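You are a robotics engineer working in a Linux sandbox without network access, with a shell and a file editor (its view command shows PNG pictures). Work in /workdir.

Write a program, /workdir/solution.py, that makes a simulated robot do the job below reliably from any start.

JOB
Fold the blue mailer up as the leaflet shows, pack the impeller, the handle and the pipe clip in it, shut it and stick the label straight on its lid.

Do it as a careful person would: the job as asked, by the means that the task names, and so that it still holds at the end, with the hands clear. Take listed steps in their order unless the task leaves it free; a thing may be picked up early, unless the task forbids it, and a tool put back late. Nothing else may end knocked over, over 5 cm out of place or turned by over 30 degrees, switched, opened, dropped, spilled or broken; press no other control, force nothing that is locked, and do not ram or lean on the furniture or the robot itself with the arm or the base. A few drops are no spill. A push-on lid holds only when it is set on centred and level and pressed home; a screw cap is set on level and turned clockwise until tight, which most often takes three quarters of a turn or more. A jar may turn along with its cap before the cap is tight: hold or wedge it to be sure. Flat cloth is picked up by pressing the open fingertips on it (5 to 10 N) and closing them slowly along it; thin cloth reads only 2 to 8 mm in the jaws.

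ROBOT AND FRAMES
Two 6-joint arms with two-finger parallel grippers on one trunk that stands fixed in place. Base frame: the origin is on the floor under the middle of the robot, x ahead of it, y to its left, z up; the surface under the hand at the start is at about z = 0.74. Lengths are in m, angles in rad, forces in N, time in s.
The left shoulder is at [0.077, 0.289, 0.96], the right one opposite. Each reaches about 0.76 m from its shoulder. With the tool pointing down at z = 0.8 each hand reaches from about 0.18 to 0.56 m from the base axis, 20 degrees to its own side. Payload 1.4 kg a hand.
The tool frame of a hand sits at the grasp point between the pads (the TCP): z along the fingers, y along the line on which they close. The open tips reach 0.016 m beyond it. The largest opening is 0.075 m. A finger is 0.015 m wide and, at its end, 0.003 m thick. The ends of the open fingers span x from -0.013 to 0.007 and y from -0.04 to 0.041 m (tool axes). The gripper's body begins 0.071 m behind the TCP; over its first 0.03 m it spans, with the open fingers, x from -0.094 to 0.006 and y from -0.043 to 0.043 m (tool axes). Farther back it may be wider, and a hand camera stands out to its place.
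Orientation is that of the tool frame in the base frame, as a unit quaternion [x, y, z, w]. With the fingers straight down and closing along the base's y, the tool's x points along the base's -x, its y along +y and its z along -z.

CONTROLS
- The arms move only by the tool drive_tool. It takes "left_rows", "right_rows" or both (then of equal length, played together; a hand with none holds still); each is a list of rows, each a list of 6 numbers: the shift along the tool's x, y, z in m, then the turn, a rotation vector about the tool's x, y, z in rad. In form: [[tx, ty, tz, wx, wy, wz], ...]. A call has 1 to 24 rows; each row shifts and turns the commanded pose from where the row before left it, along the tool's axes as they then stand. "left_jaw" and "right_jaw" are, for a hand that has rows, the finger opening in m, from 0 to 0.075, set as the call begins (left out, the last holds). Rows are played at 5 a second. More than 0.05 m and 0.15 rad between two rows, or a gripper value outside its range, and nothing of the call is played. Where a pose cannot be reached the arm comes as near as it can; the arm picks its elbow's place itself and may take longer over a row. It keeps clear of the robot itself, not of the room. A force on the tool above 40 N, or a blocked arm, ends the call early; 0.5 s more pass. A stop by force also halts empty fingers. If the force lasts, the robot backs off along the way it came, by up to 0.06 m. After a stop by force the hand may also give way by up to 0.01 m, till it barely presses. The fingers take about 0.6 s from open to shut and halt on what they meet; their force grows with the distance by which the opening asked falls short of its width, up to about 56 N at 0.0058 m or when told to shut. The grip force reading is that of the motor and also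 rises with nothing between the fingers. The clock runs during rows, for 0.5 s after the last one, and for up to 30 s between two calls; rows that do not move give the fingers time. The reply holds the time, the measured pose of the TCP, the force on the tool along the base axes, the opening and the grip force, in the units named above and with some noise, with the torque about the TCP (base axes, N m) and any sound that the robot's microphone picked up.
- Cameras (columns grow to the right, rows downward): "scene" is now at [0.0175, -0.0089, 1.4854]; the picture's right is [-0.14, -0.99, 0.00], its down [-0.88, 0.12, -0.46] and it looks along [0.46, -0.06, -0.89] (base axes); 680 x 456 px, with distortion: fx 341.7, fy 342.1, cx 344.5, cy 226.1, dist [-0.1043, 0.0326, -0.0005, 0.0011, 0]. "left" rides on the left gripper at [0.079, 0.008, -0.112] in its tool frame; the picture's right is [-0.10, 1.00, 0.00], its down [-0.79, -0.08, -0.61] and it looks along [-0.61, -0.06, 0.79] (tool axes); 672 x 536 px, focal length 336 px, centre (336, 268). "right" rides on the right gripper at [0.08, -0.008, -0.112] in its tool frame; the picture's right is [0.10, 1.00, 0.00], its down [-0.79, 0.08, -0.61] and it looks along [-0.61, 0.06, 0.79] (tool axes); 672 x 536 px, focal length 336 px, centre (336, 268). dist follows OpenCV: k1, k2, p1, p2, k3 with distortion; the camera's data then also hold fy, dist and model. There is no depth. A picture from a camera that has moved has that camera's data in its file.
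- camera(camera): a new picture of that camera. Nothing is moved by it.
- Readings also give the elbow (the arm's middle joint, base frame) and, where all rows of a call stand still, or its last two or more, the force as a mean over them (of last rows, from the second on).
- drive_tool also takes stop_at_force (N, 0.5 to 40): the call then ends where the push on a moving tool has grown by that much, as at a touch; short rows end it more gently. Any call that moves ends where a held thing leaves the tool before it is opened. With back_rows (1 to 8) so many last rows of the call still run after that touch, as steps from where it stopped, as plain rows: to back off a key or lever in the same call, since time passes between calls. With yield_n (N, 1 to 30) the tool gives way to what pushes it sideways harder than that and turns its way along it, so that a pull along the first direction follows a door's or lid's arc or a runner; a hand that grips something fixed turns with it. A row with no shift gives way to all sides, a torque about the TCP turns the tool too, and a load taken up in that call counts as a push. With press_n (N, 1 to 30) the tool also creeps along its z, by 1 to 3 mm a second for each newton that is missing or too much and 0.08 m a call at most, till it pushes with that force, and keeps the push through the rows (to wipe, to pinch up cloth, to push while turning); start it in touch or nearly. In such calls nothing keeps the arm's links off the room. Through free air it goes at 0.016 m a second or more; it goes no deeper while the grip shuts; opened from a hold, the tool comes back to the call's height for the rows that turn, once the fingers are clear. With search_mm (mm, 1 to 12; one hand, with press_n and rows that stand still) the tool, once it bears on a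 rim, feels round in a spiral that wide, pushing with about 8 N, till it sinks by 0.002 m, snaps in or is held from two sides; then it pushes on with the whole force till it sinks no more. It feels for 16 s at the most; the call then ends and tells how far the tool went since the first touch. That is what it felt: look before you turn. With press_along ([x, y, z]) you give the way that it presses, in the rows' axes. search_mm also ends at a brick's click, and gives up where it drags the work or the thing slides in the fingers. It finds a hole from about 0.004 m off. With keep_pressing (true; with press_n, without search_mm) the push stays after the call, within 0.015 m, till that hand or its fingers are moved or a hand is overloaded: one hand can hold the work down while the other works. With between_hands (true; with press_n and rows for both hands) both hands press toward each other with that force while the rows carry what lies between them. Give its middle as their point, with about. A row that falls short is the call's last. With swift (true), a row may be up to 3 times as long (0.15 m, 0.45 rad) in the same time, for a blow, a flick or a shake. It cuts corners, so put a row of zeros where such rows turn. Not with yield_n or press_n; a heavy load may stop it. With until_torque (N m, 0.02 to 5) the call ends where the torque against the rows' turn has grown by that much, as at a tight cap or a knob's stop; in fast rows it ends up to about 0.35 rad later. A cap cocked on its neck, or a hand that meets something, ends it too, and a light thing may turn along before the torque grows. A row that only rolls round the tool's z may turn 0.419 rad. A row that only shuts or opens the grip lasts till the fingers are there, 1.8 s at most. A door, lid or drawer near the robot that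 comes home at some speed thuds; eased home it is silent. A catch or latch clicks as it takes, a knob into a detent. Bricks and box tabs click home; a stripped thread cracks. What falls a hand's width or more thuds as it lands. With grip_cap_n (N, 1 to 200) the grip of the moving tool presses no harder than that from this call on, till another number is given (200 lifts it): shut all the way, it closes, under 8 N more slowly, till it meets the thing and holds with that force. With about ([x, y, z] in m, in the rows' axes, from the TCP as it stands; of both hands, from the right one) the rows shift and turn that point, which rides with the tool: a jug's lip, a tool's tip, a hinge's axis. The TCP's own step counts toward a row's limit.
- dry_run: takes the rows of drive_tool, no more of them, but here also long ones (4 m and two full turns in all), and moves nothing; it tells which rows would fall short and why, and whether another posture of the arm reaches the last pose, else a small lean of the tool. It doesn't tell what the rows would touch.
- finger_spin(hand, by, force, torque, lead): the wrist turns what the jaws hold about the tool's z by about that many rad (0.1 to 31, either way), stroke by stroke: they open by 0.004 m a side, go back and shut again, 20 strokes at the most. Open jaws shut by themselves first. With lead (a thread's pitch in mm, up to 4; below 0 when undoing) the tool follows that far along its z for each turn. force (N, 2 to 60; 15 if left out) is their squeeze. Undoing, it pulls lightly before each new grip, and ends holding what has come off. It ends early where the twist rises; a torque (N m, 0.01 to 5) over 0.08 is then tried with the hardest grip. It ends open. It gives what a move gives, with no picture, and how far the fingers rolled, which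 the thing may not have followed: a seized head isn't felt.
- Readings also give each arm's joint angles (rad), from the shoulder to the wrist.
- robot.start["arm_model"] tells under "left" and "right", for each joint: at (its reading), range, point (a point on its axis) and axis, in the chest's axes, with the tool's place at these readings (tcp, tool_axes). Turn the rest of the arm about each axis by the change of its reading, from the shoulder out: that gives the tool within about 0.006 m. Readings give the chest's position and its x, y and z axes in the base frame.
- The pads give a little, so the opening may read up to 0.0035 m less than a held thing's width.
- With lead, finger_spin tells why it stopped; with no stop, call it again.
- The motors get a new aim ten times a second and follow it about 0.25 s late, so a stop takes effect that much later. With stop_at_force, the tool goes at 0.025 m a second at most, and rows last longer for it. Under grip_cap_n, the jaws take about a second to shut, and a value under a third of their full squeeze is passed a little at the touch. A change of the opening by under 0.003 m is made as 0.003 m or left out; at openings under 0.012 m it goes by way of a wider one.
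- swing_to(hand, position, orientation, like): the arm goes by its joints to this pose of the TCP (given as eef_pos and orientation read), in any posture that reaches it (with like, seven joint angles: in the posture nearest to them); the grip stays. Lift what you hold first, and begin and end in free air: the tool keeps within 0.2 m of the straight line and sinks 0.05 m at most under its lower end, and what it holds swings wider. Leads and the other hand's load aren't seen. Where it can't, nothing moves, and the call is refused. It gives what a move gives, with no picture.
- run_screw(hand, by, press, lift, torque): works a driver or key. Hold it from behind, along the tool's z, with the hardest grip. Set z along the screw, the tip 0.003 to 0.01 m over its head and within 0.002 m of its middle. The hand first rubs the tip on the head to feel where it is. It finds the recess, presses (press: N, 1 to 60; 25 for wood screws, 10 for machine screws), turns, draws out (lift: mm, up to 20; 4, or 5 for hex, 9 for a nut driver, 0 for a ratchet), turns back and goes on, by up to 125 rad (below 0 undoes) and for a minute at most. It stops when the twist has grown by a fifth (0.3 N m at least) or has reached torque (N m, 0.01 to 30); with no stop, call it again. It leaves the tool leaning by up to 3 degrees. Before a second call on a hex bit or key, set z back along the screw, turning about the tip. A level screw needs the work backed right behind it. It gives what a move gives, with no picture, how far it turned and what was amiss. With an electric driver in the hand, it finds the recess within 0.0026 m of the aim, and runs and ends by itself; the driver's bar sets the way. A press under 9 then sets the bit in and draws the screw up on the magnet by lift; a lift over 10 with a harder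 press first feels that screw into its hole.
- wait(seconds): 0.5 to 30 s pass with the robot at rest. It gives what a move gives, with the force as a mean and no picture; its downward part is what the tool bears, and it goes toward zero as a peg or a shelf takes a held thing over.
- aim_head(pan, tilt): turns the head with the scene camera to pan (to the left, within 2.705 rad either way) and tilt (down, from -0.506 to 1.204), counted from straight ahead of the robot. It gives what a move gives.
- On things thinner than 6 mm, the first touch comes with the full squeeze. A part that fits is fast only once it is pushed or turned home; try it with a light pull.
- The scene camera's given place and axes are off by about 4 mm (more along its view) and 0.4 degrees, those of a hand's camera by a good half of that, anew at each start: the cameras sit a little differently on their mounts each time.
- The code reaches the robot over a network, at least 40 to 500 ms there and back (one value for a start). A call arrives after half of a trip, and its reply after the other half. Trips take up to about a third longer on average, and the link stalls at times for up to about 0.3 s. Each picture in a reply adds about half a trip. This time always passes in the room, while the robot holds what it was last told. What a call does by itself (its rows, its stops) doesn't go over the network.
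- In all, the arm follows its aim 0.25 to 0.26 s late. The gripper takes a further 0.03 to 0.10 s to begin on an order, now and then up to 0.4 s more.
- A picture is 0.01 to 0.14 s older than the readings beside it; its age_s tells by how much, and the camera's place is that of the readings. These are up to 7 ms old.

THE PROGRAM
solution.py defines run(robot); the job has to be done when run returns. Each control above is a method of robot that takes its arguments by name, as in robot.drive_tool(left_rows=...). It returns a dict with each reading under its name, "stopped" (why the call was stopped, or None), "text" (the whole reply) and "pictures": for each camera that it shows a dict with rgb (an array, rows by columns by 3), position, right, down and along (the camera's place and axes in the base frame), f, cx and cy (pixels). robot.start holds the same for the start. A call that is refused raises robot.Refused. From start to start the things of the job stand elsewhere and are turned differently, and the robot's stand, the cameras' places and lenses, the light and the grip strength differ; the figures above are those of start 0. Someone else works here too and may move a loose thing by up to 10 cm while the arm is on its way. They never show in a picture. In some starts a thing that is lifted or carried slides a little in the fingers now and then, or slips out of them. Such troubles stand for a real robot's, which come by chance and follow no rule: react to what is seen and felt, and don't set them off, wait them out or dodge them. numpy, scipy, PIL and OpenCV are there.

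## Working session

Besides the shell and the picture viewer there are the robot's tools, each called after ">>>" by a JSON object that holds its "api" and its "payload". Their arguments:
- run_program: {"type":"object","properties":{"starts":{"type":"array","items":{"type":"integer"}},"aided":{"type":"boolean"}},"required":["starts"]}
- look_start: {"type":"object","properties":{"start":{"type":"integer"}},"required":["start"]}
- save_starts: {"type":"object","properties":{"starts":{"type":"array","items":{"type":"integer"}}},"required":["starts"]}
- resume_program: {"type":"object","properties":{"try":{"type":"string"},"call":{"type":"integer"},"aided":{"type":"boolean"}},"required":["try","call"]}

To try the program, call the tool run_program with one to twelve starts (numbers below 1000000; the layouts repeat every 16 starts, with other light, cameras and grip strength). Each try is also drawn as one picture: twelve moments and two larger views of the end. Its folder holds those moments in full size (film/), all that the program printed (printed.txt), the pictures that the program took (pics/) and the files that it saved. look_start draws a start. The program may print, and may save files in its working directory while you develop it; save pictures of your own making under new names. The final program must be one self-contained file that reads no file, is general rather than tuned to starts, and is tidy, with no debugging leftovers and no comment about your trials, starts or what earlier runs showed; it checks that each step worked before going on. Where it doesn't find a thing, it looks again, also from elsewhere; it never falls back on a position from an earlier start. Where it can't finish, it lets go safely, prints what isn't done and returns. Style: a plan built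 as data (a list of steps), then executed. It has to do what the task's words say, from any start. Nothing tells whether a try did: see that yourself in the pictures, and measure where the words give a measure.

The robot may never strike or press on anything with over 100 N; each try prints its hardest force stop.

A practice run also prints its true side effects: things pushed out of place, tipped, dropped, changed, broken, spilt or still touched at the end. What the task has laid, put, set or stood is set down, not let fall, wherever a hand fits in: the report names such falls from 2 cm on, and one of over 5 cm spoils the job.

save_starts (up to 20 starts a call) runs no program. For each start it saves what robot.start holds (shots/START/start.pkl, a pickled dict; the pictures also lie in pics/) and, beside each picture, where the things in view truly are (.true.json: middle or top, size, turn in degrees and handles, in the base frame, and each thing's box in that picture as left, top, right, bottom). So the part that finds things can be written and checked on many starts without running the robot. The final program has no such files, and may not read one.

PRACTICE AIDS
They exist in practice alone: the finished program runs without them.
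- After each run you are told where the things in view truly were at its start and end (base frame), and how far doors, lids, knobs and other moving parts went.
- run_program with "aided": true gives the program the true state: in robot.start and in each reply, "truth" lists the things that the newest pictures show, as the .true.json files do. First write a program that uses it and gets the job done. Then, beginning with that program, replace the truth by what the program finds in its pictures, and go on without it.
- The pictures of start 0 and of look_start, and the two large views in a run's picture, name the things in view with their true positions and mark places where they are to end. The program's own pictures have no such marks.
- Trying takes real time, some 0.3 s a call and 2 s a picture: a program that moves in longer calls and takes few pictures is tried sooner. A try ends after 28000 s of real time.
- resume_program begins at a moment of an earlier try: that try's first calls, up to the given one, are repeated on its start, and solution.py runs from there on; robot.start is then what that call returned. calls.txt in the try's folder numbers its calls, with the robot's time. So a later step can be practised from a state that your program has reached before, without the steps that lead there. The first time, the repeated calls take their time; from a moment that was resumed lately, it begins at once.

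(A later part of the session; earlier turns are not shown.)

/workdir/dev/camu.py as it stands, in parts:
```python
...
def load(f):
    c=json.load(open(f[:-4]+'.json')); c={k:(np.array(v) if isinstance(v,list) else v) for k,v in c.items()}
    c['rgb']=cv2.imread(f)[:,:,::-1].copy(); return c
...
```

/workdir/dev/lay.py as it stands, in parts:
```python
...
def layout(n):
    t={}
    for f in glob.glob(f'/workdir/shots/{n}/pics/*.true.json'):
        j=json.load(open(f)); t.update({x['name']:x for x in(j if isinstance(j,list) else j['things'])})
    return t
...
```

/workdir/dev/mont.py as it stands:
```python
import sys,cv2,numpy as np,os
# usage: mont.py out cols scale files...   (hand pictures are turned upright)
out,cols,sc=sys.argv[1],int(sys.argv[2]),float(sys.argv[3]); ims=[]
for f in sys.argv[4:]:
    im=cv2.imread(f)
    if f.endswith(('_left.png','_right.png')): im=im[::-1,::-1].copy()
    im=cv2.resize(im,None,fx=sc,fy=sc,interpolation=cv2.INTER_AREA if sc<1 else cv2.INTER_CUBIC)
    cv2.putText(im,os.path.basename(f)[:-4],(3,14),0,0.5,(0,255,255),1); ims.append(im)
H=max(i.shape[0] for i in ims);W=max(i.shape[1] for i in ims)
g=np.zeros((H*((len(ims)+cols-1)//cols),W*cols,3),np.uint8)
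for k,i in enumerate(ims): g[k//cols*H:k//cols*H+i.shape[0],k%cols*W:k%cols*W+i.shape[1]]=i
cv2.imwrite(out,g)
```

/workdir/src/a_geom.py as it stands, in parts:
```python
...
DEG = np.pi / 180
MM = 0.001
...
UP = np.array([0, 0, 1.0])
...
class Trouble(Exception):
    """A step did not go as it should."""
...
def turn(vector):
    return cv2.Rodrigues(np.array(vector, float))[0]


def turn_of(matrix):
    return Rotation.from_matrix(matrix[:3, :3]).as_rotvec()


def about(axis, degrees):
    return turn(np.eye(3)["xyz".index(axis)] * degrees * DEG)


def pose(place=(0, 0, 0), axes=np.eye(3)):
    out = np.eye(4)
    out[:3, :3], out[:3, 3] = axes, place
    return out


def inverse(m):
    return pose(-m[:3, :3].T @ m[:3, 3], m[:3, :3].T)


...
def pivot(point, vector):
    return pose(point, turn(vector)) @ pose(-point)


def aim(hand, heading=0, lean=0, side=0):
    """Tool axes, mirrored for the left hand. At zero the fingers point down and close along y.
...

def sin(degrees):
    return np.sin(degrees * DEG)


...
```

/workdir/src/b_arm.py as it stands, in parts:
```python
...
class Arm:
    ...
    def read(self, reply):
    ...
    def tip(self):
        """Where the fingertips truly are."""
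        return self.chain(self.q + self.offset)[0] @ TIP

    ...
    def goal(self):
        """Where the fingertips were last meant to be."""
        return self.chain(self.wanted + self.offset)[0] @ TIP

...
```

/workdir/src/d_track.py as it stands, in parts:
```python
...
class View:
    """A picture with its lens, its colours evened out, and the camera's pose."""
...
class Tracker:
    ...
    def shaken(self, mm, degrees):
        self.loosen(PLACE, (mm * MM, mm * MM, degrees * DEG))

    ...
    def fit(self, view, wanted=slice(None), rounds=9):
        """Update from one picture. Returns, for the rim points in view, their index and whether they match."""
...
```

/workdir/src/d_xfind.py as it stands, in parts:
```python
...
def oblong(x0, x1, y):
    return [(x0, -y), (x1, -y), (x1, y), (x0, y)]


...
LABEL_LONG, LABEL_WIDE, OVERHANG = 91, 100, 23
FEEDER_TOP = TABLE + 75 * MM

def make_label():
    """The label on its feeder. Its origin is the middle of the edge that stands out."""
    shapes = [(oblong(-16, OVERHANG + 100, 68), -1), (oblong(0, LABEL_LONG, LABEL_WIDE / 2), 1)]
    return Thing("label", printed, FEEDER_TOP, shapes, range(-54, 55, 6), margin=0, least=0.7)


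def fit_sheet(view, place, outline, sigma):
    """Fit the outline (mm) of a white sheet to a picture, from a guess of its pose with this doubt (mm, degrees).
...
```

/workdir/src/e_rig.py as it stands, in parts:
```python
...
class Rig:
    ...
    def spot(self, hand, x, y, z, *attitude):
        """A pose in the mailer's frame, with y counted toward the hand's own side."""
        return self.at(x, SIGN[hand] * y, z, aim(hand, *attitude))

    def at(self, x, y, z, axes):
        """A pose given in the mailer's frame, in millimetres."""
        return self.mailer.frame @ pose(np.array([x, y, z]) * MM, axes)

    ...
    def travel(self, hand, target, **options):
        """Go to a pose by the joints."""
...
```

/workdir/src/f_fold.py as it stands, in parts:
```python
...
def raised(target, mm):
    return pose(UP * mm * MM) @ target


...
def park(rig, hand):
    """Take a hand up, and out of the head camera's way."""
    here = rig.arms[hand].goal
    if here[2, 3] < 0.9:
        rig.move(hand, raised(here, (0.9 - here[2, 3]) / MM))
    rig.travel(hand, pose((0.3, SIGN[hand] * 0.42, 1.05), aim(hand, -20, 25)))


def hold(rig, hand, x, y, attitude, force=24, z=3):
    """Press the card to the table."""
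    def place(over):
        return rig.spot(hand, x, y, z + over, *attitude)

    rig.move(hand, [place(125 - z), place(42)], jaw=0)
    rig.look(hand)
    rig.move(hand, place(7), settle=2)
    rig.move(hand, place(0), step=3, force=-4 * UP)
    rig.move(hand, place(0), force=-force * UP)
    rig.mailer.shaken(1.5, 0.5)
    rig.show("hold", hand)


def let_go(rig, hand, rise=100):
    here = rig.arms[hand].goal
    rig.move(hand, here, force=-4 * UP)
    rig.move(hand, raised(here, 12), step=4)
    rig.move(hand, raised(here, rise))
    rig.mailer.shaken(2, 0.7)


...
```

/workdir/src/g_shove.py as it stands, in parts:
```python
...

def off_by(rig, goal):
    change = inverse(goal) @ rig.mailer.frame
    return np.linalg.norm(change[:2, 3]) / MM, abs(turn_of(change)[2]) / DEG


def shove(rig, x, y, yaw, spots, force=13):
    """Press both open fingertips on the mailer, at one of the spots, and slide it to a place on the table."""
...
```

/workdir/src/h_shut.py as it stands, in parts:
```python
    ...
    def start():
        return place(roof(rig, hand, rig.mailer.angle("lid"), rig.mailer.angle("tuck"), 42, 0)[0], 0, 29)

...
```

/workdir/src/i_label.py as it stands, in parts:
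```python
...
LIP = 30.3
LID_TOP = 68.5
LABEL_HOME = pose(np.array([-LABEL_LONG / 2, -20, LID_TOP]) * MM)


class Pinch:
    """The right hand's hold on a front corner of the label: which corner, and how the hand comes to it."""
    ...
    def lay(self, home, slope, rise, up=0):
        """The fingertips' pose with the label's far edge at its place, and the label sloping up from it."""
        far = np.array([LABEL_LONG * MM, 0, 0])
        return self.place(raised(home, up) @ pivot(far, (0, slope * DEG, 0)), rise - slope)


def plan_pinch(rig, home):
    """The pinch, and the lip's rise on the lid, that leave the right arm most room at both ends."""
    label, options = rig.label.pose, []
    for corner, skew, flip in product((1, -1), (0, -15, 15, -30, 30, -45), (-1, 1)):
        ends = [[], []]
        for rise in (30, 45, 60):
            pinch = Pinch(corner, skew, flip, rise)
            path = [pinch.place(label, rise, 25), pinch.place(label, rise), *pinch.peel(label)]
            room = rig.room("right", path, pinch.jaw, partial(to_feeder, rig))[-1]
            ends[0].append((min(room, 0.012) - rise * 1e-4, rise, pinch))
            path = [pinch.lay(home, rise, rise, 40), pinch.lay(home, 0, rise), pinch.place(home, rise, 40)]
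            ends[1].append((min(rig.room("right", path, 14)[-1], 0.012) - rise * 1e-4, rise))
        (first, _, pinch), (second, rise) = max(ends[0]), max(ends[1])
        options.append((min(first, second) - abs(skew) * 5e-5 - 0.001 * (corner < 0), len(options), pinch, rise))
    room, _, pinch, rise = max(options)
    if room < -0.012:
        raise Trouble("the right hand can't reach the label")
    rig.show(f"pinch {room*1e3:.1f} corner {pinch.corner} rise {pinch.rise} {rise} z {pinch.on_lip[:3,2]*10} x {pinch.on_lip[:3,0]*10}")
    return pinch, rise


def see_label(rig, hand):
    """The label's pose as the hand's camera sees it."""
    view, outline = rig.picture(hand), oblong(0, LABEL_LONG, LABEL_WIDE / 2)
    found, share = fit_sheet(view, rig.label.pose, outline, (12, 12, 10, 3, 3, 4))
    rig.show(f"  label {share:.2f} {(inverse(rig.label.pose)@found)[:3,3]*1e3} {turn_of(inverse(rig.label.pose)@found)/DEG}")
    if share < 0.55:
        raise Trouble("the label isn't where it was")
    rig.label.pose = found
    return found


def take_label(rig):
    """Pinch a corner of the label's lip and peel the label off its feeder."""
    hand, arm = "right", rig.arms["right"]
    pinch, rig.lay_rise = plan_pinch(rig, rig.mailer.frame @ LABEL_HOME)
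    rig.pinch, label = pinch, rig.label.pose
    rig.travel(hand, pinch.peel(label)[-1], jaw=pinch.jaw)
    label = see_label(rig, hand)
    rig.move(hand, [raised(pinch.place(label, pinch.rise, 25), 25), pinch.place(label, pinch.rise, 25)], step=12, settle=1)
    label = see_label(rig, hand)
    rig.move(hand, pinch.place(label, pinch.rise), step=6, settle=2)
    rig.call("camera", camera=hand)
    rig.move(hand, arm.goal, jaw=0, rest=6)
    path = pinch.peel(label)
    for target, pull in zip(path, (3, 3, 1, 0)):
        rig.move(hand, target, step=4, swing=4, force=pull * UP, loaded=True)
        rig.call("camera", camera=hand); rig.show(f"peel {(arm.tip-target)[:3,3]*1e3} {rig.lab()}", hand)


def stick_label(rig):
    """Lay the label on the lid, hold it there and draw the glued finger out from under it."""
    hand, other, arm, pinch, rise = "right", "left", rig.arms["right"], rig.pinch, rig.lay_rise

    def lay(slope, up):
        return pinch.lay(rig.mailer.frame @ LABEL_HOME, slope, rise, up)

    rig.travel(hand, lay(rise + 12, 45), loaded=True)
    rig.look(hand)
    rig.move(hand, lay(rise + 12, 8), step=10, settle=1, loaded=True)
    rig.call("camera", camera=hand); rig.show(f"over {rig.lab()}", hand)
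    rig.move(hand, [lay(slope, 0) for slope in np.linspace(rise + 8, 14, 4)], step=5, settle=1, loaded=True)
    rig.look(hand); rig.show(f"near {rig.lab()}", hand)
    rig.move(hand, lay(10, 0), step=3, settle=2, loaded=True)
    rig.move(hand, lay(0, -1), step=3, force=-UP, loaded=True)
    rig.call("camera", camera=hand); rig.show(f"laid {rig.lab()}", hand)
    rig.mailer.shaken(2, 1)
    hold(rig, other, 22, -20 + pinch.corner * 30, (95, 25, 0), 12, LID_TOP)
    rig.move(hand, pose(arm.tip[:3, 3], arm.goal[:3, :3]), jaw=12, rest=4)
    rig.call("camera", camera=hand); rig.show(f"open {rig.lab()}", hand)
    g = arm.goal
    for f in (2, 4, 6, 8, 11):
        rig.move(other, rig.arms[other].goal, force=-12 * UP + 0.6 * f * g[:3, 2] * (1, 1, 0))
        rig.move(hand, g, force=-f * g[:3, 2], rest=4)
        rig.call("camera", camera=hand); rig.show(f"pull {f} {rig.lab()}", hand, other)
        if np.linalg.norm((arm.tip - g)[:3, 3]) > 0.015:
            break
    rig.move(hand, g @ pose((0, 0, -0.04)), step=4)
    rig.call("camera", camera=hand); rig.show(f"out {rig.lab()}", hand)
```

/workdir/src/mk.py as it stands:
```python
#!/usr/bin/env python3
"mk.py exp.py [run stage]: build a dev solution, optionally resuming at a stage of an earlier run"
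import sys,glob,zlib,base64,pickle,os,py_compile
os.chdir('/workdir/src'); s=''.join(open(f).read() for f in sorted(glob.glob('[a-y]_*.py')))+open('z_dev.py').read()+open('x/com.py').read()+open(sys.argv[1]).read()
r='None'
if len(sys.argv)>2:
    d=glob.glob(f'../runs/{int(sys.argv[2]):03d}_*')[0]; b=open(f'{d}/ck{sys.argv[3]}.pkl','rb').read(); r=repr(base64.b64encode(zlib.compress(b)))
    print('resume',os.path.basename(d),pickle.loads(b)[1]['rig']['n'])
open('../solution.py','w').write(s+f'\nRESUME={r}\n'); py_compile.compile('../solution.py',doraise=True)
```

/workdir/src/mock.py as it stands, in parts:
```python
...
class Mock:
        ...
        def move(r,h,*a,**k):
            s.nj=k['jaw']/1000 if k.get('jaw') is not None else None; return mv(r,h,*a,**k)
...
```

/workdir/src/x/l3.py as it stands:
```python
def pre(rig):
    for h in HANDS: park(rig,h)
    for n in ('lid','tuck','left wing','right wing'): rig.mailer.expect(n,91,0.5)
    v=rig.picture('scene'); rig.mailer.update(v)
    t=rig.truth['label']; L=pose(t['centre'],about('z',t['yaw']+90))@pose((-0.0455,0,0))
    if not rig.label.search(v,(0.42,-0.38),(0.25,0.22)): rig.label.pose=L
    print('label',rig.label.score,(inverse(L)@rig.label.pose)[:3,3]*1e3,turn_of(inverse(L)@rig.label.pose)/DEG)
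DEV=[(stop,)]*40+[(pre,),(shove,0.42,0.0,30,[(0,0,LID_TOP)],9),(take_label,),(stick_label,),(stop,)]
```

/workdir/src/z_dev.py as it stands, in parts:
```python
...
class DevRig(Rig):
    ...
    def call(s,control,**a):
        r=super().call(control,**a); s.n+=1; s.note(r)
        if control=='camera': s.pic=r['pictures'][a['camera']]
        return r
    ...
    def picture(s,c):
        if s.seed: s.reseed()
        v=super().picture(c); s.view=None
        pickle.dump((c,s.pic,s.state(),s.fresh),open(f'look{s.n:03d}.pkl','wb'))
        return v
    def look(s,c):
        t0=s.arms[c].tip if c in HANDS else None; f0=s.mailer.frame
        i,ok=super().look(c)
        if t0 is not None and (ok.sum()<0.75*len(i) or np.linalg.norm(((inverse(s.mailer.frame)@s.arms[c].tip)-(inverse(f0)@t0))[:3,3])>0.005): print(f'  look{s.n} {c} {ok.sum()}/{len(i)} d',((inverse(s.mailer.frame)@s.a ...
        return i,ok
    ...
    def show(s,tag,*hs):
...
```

View /tmp/m.png

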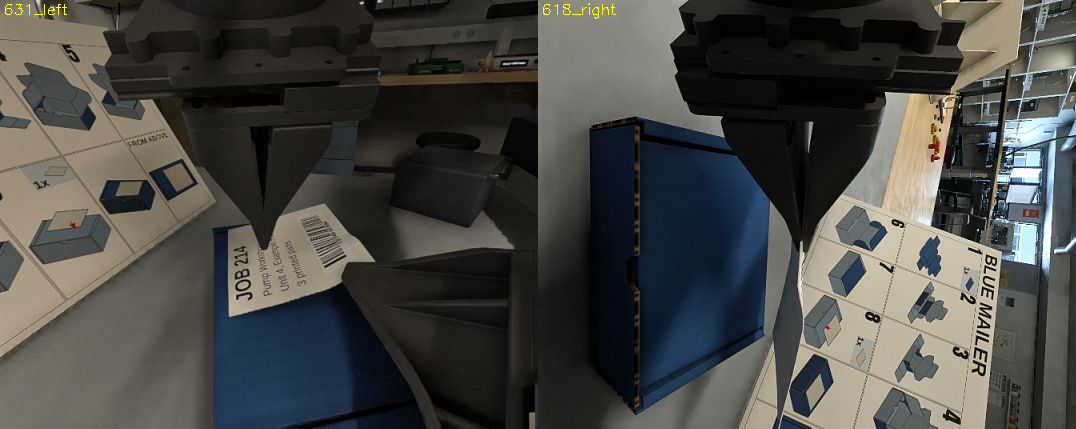

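```bash
cd /workdir/src && python3 - <<'E'
s=open('i_label.py').read()
a=s.index('def see_label'); b=s.index('def take_label')
s=s[:a]+'''def see_label(rig, hand):
    """The label's pose on its feeder, as the hand's camera sees it."""
    found, share = fit_sheet(rig.picture(hand), rig.label.pose, LABEL, (12, 12, 10, 3, 3, 4))
    rig.show(f"  label {share:.2f} {(inverse(rig.label.pose)@found)[:3,3]*1e3} {turn_of(inverse(rig.label.pose)@found)/DEG}")
    if share < 0.55:
        raise Trouble("the label isn't where it was")
    rig.label.pose = found
    return found


def label_miss(rig, hand, slope):
    """How the label's far edge lies off its place on the lid, as a level move in the base frame; or None."""
    view = rig.picture(hand)
    rig.mailer.fit(view)
    meant = rig.mailer.frame @ LABEL_HOME @ pose(FAR_EDGE)
    tilted = meant @ pose(axes=about("y", slope))
    found, share = fit_sheet(view, tilted, oblong(-LABEL_LONG, 0, LABEL_WIDE / 2), (7, 7, 2, 4, 1 + slope / 5, 4))
    across = found[:3, 1]
    level = pose((*found[:2, 3], meant[2, 3]), turn(UP * np.arctan2(-across[0], across[1])))
    rig.show(f"  miss {share:.2f} {(inverse(meant)@found)[:3,3]*1e3} {turn_of(inverse(meant)@level)[2]/DEG:.1f} {turn_of(inverse(meant)@found)/DEG} {rig.lab()}")
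    return level @ inverse(meant) if share > 0.4 else None


'''+s[b:]
a=s.index('def stick_label')
s=s[:a]+'''def lay_label(rig):
    """Set the label's far edge on the lid, trim its place under the other hand's camera, and lay it down."""
    hand, other, arm, pinch, rise = "right", "left", rig.arms["right"], rig.pinch, rig.lay_rise
    rig.travel(hand, pinch.lay(rig.mailer.frame @ LABEL_HOME, rise + 12, rise, 45), loaded=True)
    rig.mailer.fit(rig.picture(hand))
    home = rig.mailer.frame @ LABEL_HOME
    rig.move(hand, [pinch.lay(home, rise + 12, rise, 8), pinch.lay(home, 30, rise, 2)], step=10, settle=1, loaded=True)
    rig.travel(other, rig.at(24, 28, LID_TOP + 60, aim(other, 95, 25)), jaw=0)
    for _ in range(4):
        miss = label_miss(rig, other, 28)
        if miss is None or np.all(np.less(off_by(miss @ home, home), (2, 1))):
            break
        home = inverse(miss) @ pose((arm.tip - arm.goal)[:3, 3] * (1, 1, 0)) @ home
        rig.move(hand, pinch.lay(home, 30, rise, 2), step=4, swing=2, settle=2, loaded=True)
    rig.move(hand, [pinch.lay(home, slope, rise) for slope in (22, 16, 10)], step=3, settle=1, loaded=True)
    label_miss(rig, other, 10)
    hold(rig, other, 28, -20 + pinch.corner * 25, (95, 25, 0), 12, LID_TOP, over=30)
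    rig.move(hand, pose(arm.tip[:3, 3], arm.goal[:3, :3]), jaw=12, rest=4)
    rig.move(hand, [arm.goal @ pose((0, 0, -back * MM)) for back in (15, 45)], step=4, force=[-3 * arm.goal[:3, 2], (0, 0, 0)])
    rig.call("camera", camera=hand); rig.show(f"out {rig.lab()}", hand, other)
    park(rig, hand)
    let_go(rig, other, 60)


def press_label(rig):
    """Dab the label down all over with the open fingertips, from the far edge to the lip."""
    hand = "left"
    miss = label_miss(rig, hand, 0)
    if miss is None:
        raise Trouble("the label doesn't show on the lid")
    label = inverse(rig.mailer.frame) @ miss @ rig.mailer.frame @ LABEL_HOME

    def dab(x, y, up):
        return rig.mailer.frame @ label @ pose(np.array([x, y, up]) * MM, aim(hand, 30, 20))

    rig.move(hand, dab(76, 0, 50), jaw=38, settle=1)
    rig.mailer.fit(rig.picture(hand))
    for x, y in product((76, 45, 15), (20, 0, -20)):
        rig.move(hand, dab(x, y, 14), step=12, settle=1)
        rig.move(hand, [dab(x, y, 2), dab(x, y, 0), dab(x, y, 0)], step=4, force=np.outer((0, 4, 8), -UP), rest=4)
        rig.show(f"dab", hand)
        rig.move(hand, dab(x, y, 14), step=6)
    rig.move(hand, rig.at(0, 15, LID_TOP + 70, aim(hand, 95, 25)), jaw=75)
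    rig.mailer.shaken(3, 1.5)
    label_miss(rig, hand, 0)
    park(rig, hand)
'''
s=s.replace('''LID_TOP]) * MM)

''','''LID_TOP]) * MM)
FAR_EDGE = np.array([LABEL_LONG * MM, 0, 0])

''',1).replace('''        far = np.array([LABEL_LONG * MM, 0, 0])
        return self.place(raised(home, up) @ pivot(far,''','''        return self.place(raised(home, up) @ pivot(FAR_EDGE,''')
open('i_label.py','w').write(s)
s=open('d_xfind.py').read()
s=s.replace("FEEDER_TOP =","LABEL = oblong(0, LABEL_LONG, LABEL_WIDE / 2)\nFEEDER_TOP =").replace("(oblong(0, LABEL_LONG, LABEL_WIDE / 2), 1)]","(LABEL, 1)]")
open('d_xfind.py','w').write(s)
s=open('g_shove.py').read()
s=s.replace('''def off_by(rig, goal):
    change = inverse(goal) @ rig.mailer.frame
    return np.linalg.norm(change[:2, 3]) / MM, abs(turn_of(change)[2]) / DEG


''','').replace("off_by(rig, ","off_by(rig.mailer.frame, ")
open('g_shove.py','w').write(s)
s=open('a_geom.py').read()
s=s.replace('''def sin(degrees)''','''def off_by(a, b):
    """How far two poses are apart over the table, in millimetres and degrees."""
    change = inverse(b) @ a
    return np.linalg.norm(change[:2, 3]) / MM, abs(turn_of(change)[2]) / DEG


def sin(degrees)''')
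open('a_geom.py','w').write(s)
s=open('f_fold.py').read()
s=s.replace('''force=24, z=3):
    """Press the card to the table."""
    def place(over):
        return rig.spot(hand, x, y, z + over, *attitude)

    rig.move(hand, [place(125 - z), place(42)], jaw=0)
    rig.look(hand)
''','''force=24, z=3, over=None):
    """Press the card to the table. A hand that is over it already needs no new look."""
    def place(up):
        return rig.spot(hand, x, y, z + up, *attitude)

    if over is None:
        rig.move(hand, [place(125 - z), place(42)], jaw=0)
        rig.look(hand)
    else:
        rig.move(hand, place(over))
''')
open('f_fold.py','w').write(s)
E
sed -i 's/(stick_label,)/(lay_label,),(press_label,)/' x/l3.py; ./mk.py x/l3.py 88 43 && ALL=1 python3 mock.py 11
```

```text
resume 088_start11 549
== 43 lay_label @549 r:left outer -1@554-561(-25,22,85) r:left top -2@554-561(-25,22,85) r:left inner -3@554-561(-25,22,85) r:cross -20@554-554(-24,22,87) r:lid -3@554-561(-27,25,86) r:left wing -2@554-561(-32,30,89) r:left front ear -2@560-561(-25,22,85) r:carm -26@564-564(-46,-60,184) r:arm -63@564-564(-61,-128,200)
== 44 press_label @568 l:cross -20@572-596(30,0,70)
== 45 stop @602
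```

```bash
cd /workdir/src && python3 - <<'E'
s=open('i_label.py').read()
s=s.replace("for slope in (22, 16, 10)]","for slope in (23, 16)]").replace("label_miss(rig, other, 10)","label_miss(rig, other, 14)")
s=s.replace('''    park(rig, hand)
    let_go(rig, other, 60)
''','''    let_go(rig, other, 60)
    park(rig, other)
    park(rig, hand)
''').replace('''    hand = "left"
    miss =''','''    hand = "left"
    rig.travel(hand, rig.at(0, 15, LID_TOP + 70, aim(hand, 95, 25)), jaw=75)
    miss =''').replace("pinch.lay(home, 0, rise), pinch.place(home, rise, 40)]","pinch.lay(home, 16, rise), pinch.lay(home, 16, rise) @ pose((0, 0, -0.045))]")
open('i_label.py','w').write(s)
E
./mk.py x/l3.py 88 43 && ALL=1 python3 mock.py 11
```

```text
resume 088_start11 549
== 43 lay_label @549 r:lid 2@560-560(-23,22,91) r:left outer -1@560-560(-23,22,91) r:left top -2@560-561(-23,22,91) r:left inner -2@560-560(-23,22,91) r:left wing 2@560-560(-23,22,91)
== 44 press_label @570 l:cross -20@575-599(30,0,70)
== 45 stop @605
```

>>> {"api": "resume_program", "payload": {"try": "088_start11", "call": 549, "aided": true}}

```text
start 11: the program ran to its end; ended at 1272 s after 74 calls; force stops 0; side effects: none; picture: runs/089_start11/film.png
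truly, at the start (base frame, m): blue mailer middle [0.256, 0.042, 0.741], turned -98.0 degrees; impeller middle [0.341, 0.363, 0.748], turned -130.0 degrees; blue mailer inside top [0.26, 0.042, 0.743], turned -98.0 degrees; handle middle [0.527, 0.298, 0.748], turned 97.0 degrees; pipe clip middle [0.423, 0.427, 0.748], turned 170.0 degrees; label middle [0.232, -0.3, 0.815], turned -119.0 degrees; label feeder middle [0.264, -0.319, 0.777], turned -119.0 degrees; blue mailer right lid wing middle [0.419, -0.084, 0.741], turned to 0.0 degrees (shut 90.0, open 0.0); blue mailer right inner wall middle [0.228, -0.152, 0.741], turned to 0.0 degrees (shut 90.0, open 0.0); blue mailer right back ear middle [0.329, -0.079, 0.741], turned to 0.0 degrees (shut 90.0, open 0.0); blue mailer right wall top middle [0.234, -0.116, 0.741], turned to 0.0 degrees (shut 90.0, open 0.0); blue mailer right outer wall middle [0.239, -0.079, 0.741], turned to -0.0 degrees (shut 90.0, open 0.0); blue mailer lid middle [0.434, 0.017, 0.741], turned to -0.0 degrees (shut 90.0, open 0.0); blue mailer tuck flap middle [0.518, 0.006, 0.741], turned to -0.0 degrees (shut 90.0, open 0.0); blue mailer back wall middle [0.346, 0.03, 0.741], turned to -0.0 degrees (shut 90.0, open 0.0); blue mailer left inner wall middle [0.283, 0.237, 0.741], turned to 0.0 degrees (shut 90.0, open 0.0)
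truly, at the end (base frame, m): impeller middle [0.341, 0.363, 0.748], turned -130.0 degrees; handle middle [0.532, 0.299, 0.748], turned 96.0 degrees; pipe clip middle [0.423, 0.427, 0.748], turned 170.0 degrees; label middle [0.439, -0.029, 0.809], turned -64.0 degrees; label feeder middle [0.264, -0.319, 0.777], turned -119.0 degrees; blue mailer left wall top middle [0.393, 0.07, 0.81], turned to 89.3 degrees (shut 90.0, open 0.0)
truly, parts that move: blue mailer right lid wing turns from 90 (shut) to 0 (open) degrees: 0 at the start, 0 to 94 on the way, 94 at the end; blue mailer right inner wall turns from 90 (shut) to 0 (open) degrees: 0 at the start, 0 to 86.5 on the way, 86.5 at the end; blue mailer right back ear turns from 90 (shut) to 0 (open) degrees: 0 at the start, 0 to 0 on the way, 0 at the end; blue mailer right wall top turns from 90 (shut) to 0 (open) degrees: 0 at the start, 0 to 92.9 on the way, 92.9 at the end; blue mailer right outer wall turns from 90 (shut) to 0 (open) degrees: -0 at the start, -0 to 89.6 on the way, 89.6 at the end; blue mailer lid turns from 90 (shut) to 0 (open) degrees: -0 at the start, -0 to 91.5 on the way, 91.5 at the end; blue mailer tuck flap turns from 90 (shut) to 0 (open) degrees: -0 at the start, -0 to 88.3 on the way, 88.1 at the end; blue mailer back wall turns from 90 (shut) to 0 (open) degrees: -0 at the start, -0 to 91.1 on the way, 90.9 at the end
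== 43 lay_label @549 t=1127.6
  miss 1.00 [ 5.4 -4.5  3.3] -0.3 [ 1.  26.6 -0.1] L[  8. -29.  92.] yaw-2 t27 z[0.811, 0.854] f[0.264, -0.319, 0.777] #555 box(432,-5,27) e(-3,1,0) lfe=90
  miss 1.00 [ 0.3 -1.1  2.8] -0.3 [ 0.8 23.2 -0.1] L[  2. -25.  91.] yaw-2 t24 z[0.81, 0.851] f[0.264, -0.319, 0.777] #559 
  miss 0.89 [-0.4 -0.8  2.3] -0.6 [ 1.4 10.3 -0.5] L[ -1. -25.  84.] yaw-1 t12 z[0.81, 0.837] f[0.264, -0.319, 0.777] #562 
hold #568 l:[27.7  7.2 69.8] F[ 0  0 17] j0.0/42 
out L[ -5. -25.  71.] yaw-1 t4 z[0.809, 0.813] f[0.264, -0.319, 0.777] #571 r:[-56.6  59.9 107.4] F[-2 -5  1] j11.9/0 l:[27.5  7.1 69.8] F[ 0  0 18] j0.0/42 
== 44 press_label @578 t=1184.8
  miss 1.00 [-4.2 -1.2  4.9] -1.3 [-0.2 -1.9 -1.3] L[ -5. -25.  69.] yaw-1 t2 z[0.807, 0.811] f[0.264, -0.319, 0.777] #580 
dab #586 l:[25.6 -1.3 72.5] F[ 0  0 11] j38.3/0 
dab #590 l:[ 26.5 -19.2  72.4] F[ 0 -3 13] j38.3/0 
dab #594 l:[ 23.5 -40.5  72.3] F[ 1 -3 15] j38.3/0 
dab #598 l:[-3.8  1.6 70.5] F[ 0 -2 15] j38.3/0 
dab #602 l:[ -5.  -17.3  71. ] F[-2  2 12] j38.3/0 
dab #606 l:[ -5.2 -38.5  71.6] F[ 0 -4 13] j38.3/0 
dab #610 l:[-35.4   2.8  70.1] F[0 1 9] j38.3/0 
dab #614 l:[-36.3 -18.1  69.8] F[-1  1 11] j38.3/0 
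dab #618 l:[-33.4 -38.4  70.7] F[ 0 -2 12] j38.3/0 
  miss 1.00 [-3.4  0.5  5.7] -1.3 [-0.3 -1.6 -1.3] L[ -5. -25.  69.] yaw-1 t2 z[0.807, 0.811] f[0.264, -0.319, 0.777] #621 
== 45 stop @623 t=1272.2
```

```bash
cd /workdir/runs/089_start11 && python3 ../../dev/mont.py /tmp/m.png 2 0.9 $(ls pics/*left.png | tail -1) $(ls film/* | tail -1); python3 - <<'E'
import json,glob
for n in (0,11):
  for f in glob.glob(f'/workdir/shots/{n}/pics/*scene.true.json'):
    j=json.load(open(f)); j=j if isinstance(j,list) else j['things']
    for x in j:
        if x['name'] in('label','blue mailer inside','blue mailer','impeller','handle','pipe clip') or 'place' in x['name'] or 'spot' in x['name']: print(n,x)
E
```

```text
0 {'name': 'blue mailer', 'centre': [0.395, -0.12, 0.741], 'size': [0.176, 0.113, 0.003], 'yaw': -68.0, 'tilt': 0, 'foot_top_z': [0.74, 0.743], 'box': [325, 195, 410, 263]}
0 {'name': 'impeller', 'centre': [0.401, 0.254, 0.748], 'size': [0.053, 0.053, 0.016], 'yaw': -122.0, 'tilt': 0, 'foot_top_z': [0.74, 0.756], 'box': [202, 231, 223, 253]}
0 {'name': 'blue mailer inside', 'top': [0.399, -0.118, 0.743], 'size': [0.132, 0.086], 'yaw': -68.0}
0 {'name': 'handle', 'centre': [0.273, 0.15, 0.748], 'size': [0.095, 0.03, 0.016], 'yaw': -152.0, 'tilt': 0, 'foot_top_z': [0.74, 0.756], 'box': [241, 270, 271, 309]}
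0 {'name': 'pipe clip', 'centre': [0.431, 0.106, 0.748], 'size': [0.054, 0.04, 0.016], 'yaw': 1.0, 'tilt': 0, 'foot_top_z': [0.74, 0.756], 'box': [265, 215, 283, 234]}
0 {'name': 'label', 'centre': [0.517, -0.489, 0.815], 'size': [0.1, 0.091, 0.0], 'yaw': -67.0, 'tilt': 0, 'foot_top_z': [0.814, 0.816], 'box': [476, 136, 528, 176]}
11 {'name': 'blue mailer', 'centre': [0.256, 0.042, 0.741], 'size': [0.176, 0.113, 0.003], 'yaw': -98.0, 'tilt': 0, 'foot_top_z': [0.74, 0.743], 'box': [306, 273, 385, 332]}
11 {'name': 'impeller', 'centre': [0.341, 0.363, 0.748], 'size': [0.053, 0.053, 0.016], 'yaw': -130.0, 'tilt': 0, 'foot_top_z': [0.74, 0.756], 'box': [228, 245, 248, 263]}
11 {'name': 'blue mailer inside', 'top': [0.26, 0.042, 0.743], 'size': [0.132, 0.086], 'yaw': -98.0}
11 {'name': 'handle', 'centre': [0.527, 0.298, 0.748], 'size': [0.095, 0.03, 0.016], 'yaw': 97.0, 'tilt': 0, 'foot_top_z': [0.74, 0.756], 'box': [262, 198, 294, 209]}
11 {'name': 'pipe clip', 'centre': [0.423, 0.427, 0.748], 'size': [0.054, 0.04, 0.016], 'yaw': 170.0, 'tilt': 0, 'foot_top_z': [0.74, 0.756], 'box': [216, 216, 235, 233]}
11 {'name': 'label', 'centre': [0.232, -0.3, 0.815], 'size': [0.1, 0.091, 0.0], 'yaw': -119.0, 'tilt': 0, 'foot_top_z': [0.814, 0.816], 'box': [464, 293, 521, 352]}
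```

View /tmp/m.png

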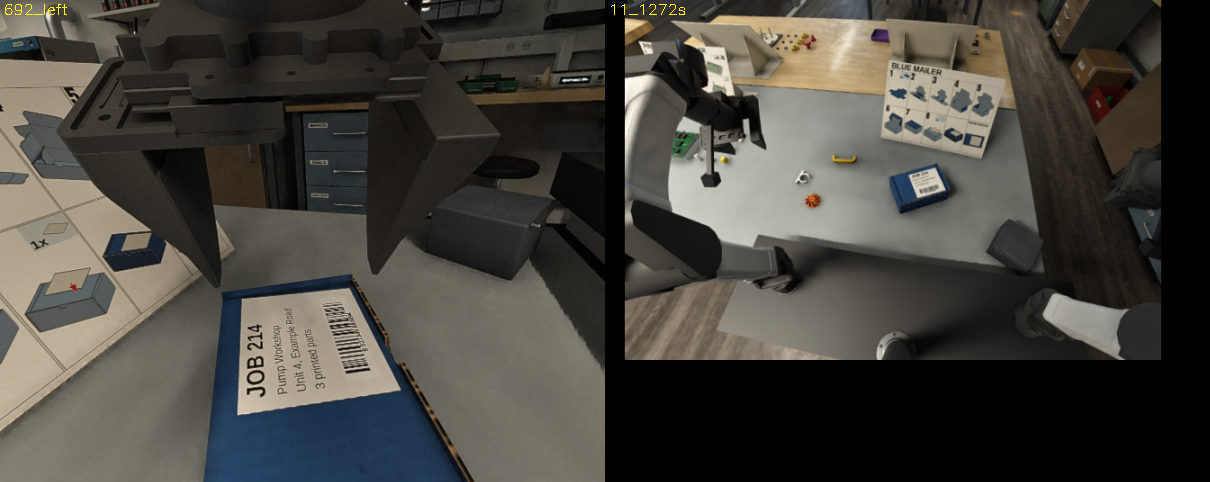

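```bash
cd /workdir/dev
sed -i 's/^LID_TOP = 68.5/LID_TOP = 69.5/; s/^LABEL_HOME = .*/LABEL_HOME = pose(np.array([-42.5, -17, LID_TOP]) * MM)/' ../src/i_label.py; cat top.py lay.py; python3 - <<'E'
import sys; sys.path[:0]=['/workdir','/workdir/dev']
from lay import layout
for n in range(16):
    t=layout(n); print(n,*[f"{k[:3]}({t[k]['centre'][0]*1e3:.0f},{t[k]['centre'][1]*1e3:.0f},{t[k]['yaw']:.0f})" for k in ('impeller','handle','pipe clip') if k in t],'|',*[f"{k}({v['centre'][0]*1e3:.0f},{v['centre'][1]*1e3:.0f})" for k,v in t.items() if 'centre' in v and not k.startswith(('blue','label','imp','handle','pipe')) and v['centre'][1]<0.75 and v['centre'][0]<0.85])
E
```

```text
import sys,pickle,cv2,numpy as np
sys.path.insert(0,'/workdir'); import solution as S
def top(v,z=0.74,sc=400,x0=0.05,x1=0.95,y0=-0.62,y1=0.62):
    Y,X=np.meshgrid(np.arange(y1,y0,-1/sc),np.arange(x1,x0,-1/sc)); p=v.project(np.c_[X.ravel(),Y.ravel(),X.ravel()*0+z]).astype(np.float32)
    im=cv2.remap(np.clip(v.rgb*1.2,0,255).astype(np.uint8)[:,:,::-1].copy(),p[:,0].reshape(X.shape),p[:,1].reshape(X.shape),cv2.INTER_LINEAR)
    for x in np.arange(0.1,0.95,0.1): cv2.line(im,(0,int((x1-x)*sc)),(8,int((x1-x)*sc)),(0,255,255)); cv2.putText(im,'%.1f'%x,(9,int((x1-x)*sc)+4),0,0.3,(0,255,255))
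    for x in(0.7,0.2): im[int((x1-x)*sc),::4]=(0,0,255)
    im[::4,int(y1*sc)]=(0,0,255)
    return im
if __name__=='__main__':
    g=[]
    for n in range(16):
        st=pickle.load(open(f'/workdir/shots/{n}/start.pkl','rb')); im=top(S.View('scene',st['pictures']['scene']),sc=360); cv2.putText(im,str(n),(40,15),0,0.6,(0,255,0),2); g.append(im)
    cv2.imwrite('/tmp/m.png',np.vstack([np.hstack(g[i:i+4]) for i in range(0,16,4)]))
import json,glob,numpy as np,cv2
def layout(n):
    t={}
    for f in glob.glob(f'/workdir/shots/{n}/pics/*.true.json'):
        j=json.load(open(f)); t.update({x['name']:x for x in(j if isinstance(j,list) else j['things'])})
    return t
def rectc(c,size,yaw):
    a=np.radians(yaw); R=np.array([[np.cos(a),-np.sin(a)],[np.sin(a),np.cos(a)]])
    return np.array(c[:2])+np.array([(-1,-1),(1,-1),(1,1),(-1,1)])*np.array(size[:2])/2@R.T
def feeder(t):
    l=t['label']; a=np.radians(l['yaw']+90); c=np.array(l['centre'][:2])+0.0375*np.array([np.cos(a),np.sin(a)])
    return c,l['yaw']+90
if __name__=='__main__':
    import sys; sys.path.insert(0,'/workdir'); import solution as S
    g=[]
    for n in range(16):
        t=layout(n); c,y=feeder(t); F=rectc(c,(0.12,0.118),y); print(n,np.round(c*1e3),y,'edge',round(F[:,1].max()*1e3),'at x',round(F[F[:,1].argmax(),0]*1e3),[ (k,t[k]['size']) for k in ('label','label feeder','impeller','handle','pipe clip') if n==11])
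        im=np.full((260,400,3),255,np.uint8); f=lambda P:np.int32(np.c_[200-np.array(P)[:,1]*340,290-np.array(P)[:,0]*340])
        for v in np.arange(-0.5,0.8,0.1): cv2.polylines(im,[f([(v,-1),(v,1)]),f([(-1,v),(1,v)])],False,(225,225,225) if abs(v-0.4)>0.01 and abs(v)>0.01 else (150,150,150))
        cv2.fillPoly(im,[f(F)],(60,60,60))
        for k,col in(('label',(200,200,200)),('impeller',(0,120,255)),('handle',(0,220,220)),('pipe clip',(160,160,160))): cv2.fillPoly(im,[f(rectc(t[k]['centre'],t[k]['size'],t[k]['yaw']))],col)
        m=t['blue mailer']; Fm=S.pose((*m['centre'][:2],0),S.about('z',m['yaw']+90))
        for p in S.PANELS.values(): cv2.polylines(im,[f(S.carry(Fm,p.corners))],True,(200,80,0))
        cv2.putText(im,str(n),(3,15),0,0.5,(0,0,0)); g.append(im)
    cv2.imwrite('/tmp/m.png',np.vstack([np.hstack(g[i:i+4]) for i in range(0,16,4)]))
0 imp(401,254,-122) han(273,150,-152) pip(431,106,1) |
1 imp(258,278,-168) han(361,253,154) pip(545,149,-111) |
2 imp(389,212,159) han(272,103,155) pip(468,338,-101) |
3 imp(326,134,138) han(576,87,37) pip(463,238,154) |
4 imp(372,144,-23) han(475,181,29) pip(334,232,53) |
5 imp(507,85,26) han(430,287,113) pip(514,286,140) |
6 imp(482,77,-128) han(444,295,140) pip(552,167,65) |
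7 imp(215,322,-173) han(400,290,112) pip(520,246,114) |
8 imp(295,108,57) han(472,91,-36) pip(343,243,-4) |
9 imp(332,407,144) han(434,305,166) pip(331,327,-89) |
10 imp(284,184,34) han(396,206,20) pip(441,113,-170) |
11 imp(341,363,-130) han(527,298,97) pip(423,427,170) |
12 imp(475,272,91) han(223,278,-165) pip(334,328,-176) |
13 imp(325,299,6) han(377,190,14) pip(589,167,-139) |
14 imp(457,253,74) han(560,296,-159) pip(363,233,-2) |
15 imp(429,315,42) han(537,282,-20) pip(353,228,-85) |
```

```bash
cd /workdir/dev && python3 - <<'E'
import sys,pickle,cv2,numpy as np
sys.path[:0]=['/workdir','/workdir/dev']; import solution as S; from top import top
g=[]
for n in range(16):
    st=pickle.load(open(f'/workdir/shots/{n}/start.pkl','rb')); im=top(S.View('scene',st['pictures']['scene']),sc=360,x0=0.1,x1=0.85,y0=0.0,y1=0.85); cv2.putText(im,str(n),(40,15),0,0.6,(0,255,0),2)
    for y in (0.4,0.6): im[::3,int((0.85-y)*360)]=(0,255,0)
    g.append(im)
cv2.imwrite('/tmp/m.png',np.vstack([np.hstack(g[i:i+4]) for i in range(0,16,4)]))
E
```

```text
Traceback (most recent call last):
  File "<stdin>", line 5, in <module>
  File "/workdir/dev/top.py", line 8, in top
    im[::4,int(y1*sc)]=(0,0,255)
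    ~~^^^^^^^^^^^^^^^^
IndexError: index 306 is out of bounds for axis 1 with size 306
```

View /tmp/m.png

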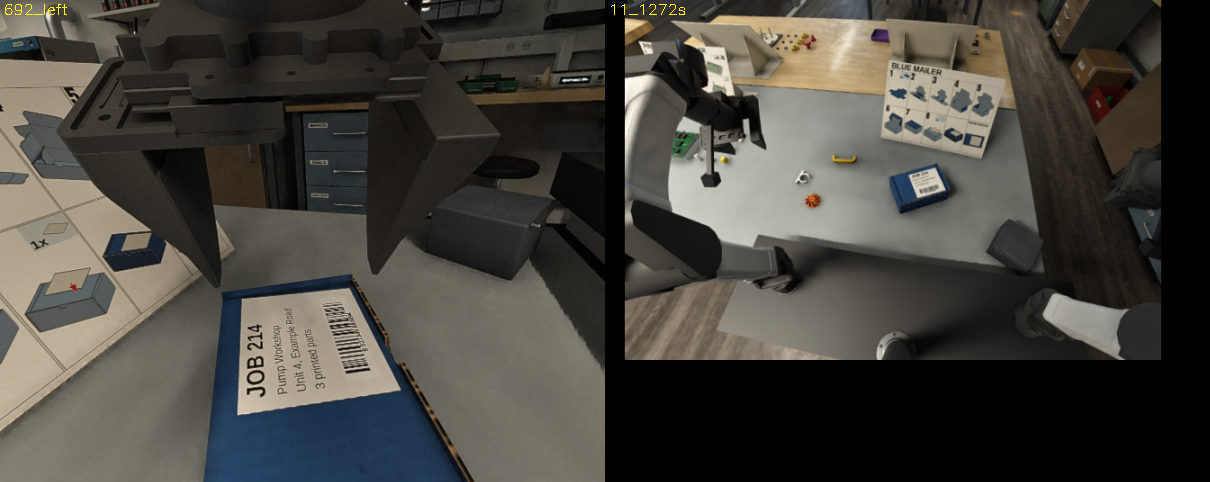

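```bash
cd /workdir/dev && python3 - <<'E'
import sys,pickle,cv2,numpy as np
sys.path[:0]=['/workdir','/workdir/dev']; import solution as S; from top import top
g=[]
for n in range(16):
    st=pickle.load(open(f'/workdir/shots/{n}/start.pkl','rb')); im=top(S.View('scene',st['pictures']['scene']),sc=330,x0=0.1,x1=0.85,y0=-0.02,y1=0.85); cv2.putText(im,str(n),(40,15),0,0.6,(0,255,0),2)
    for y in (0.4,0.6): im[::3,int((0.85-y)*330)]=(0,255,0)
    g.append(im)
cv2.imwrite('/tmp/m.png',np.vstack([np.hstack(g[i:i+4]) for i in range(0,16,4)]))
E
```

```text
(no output)
```

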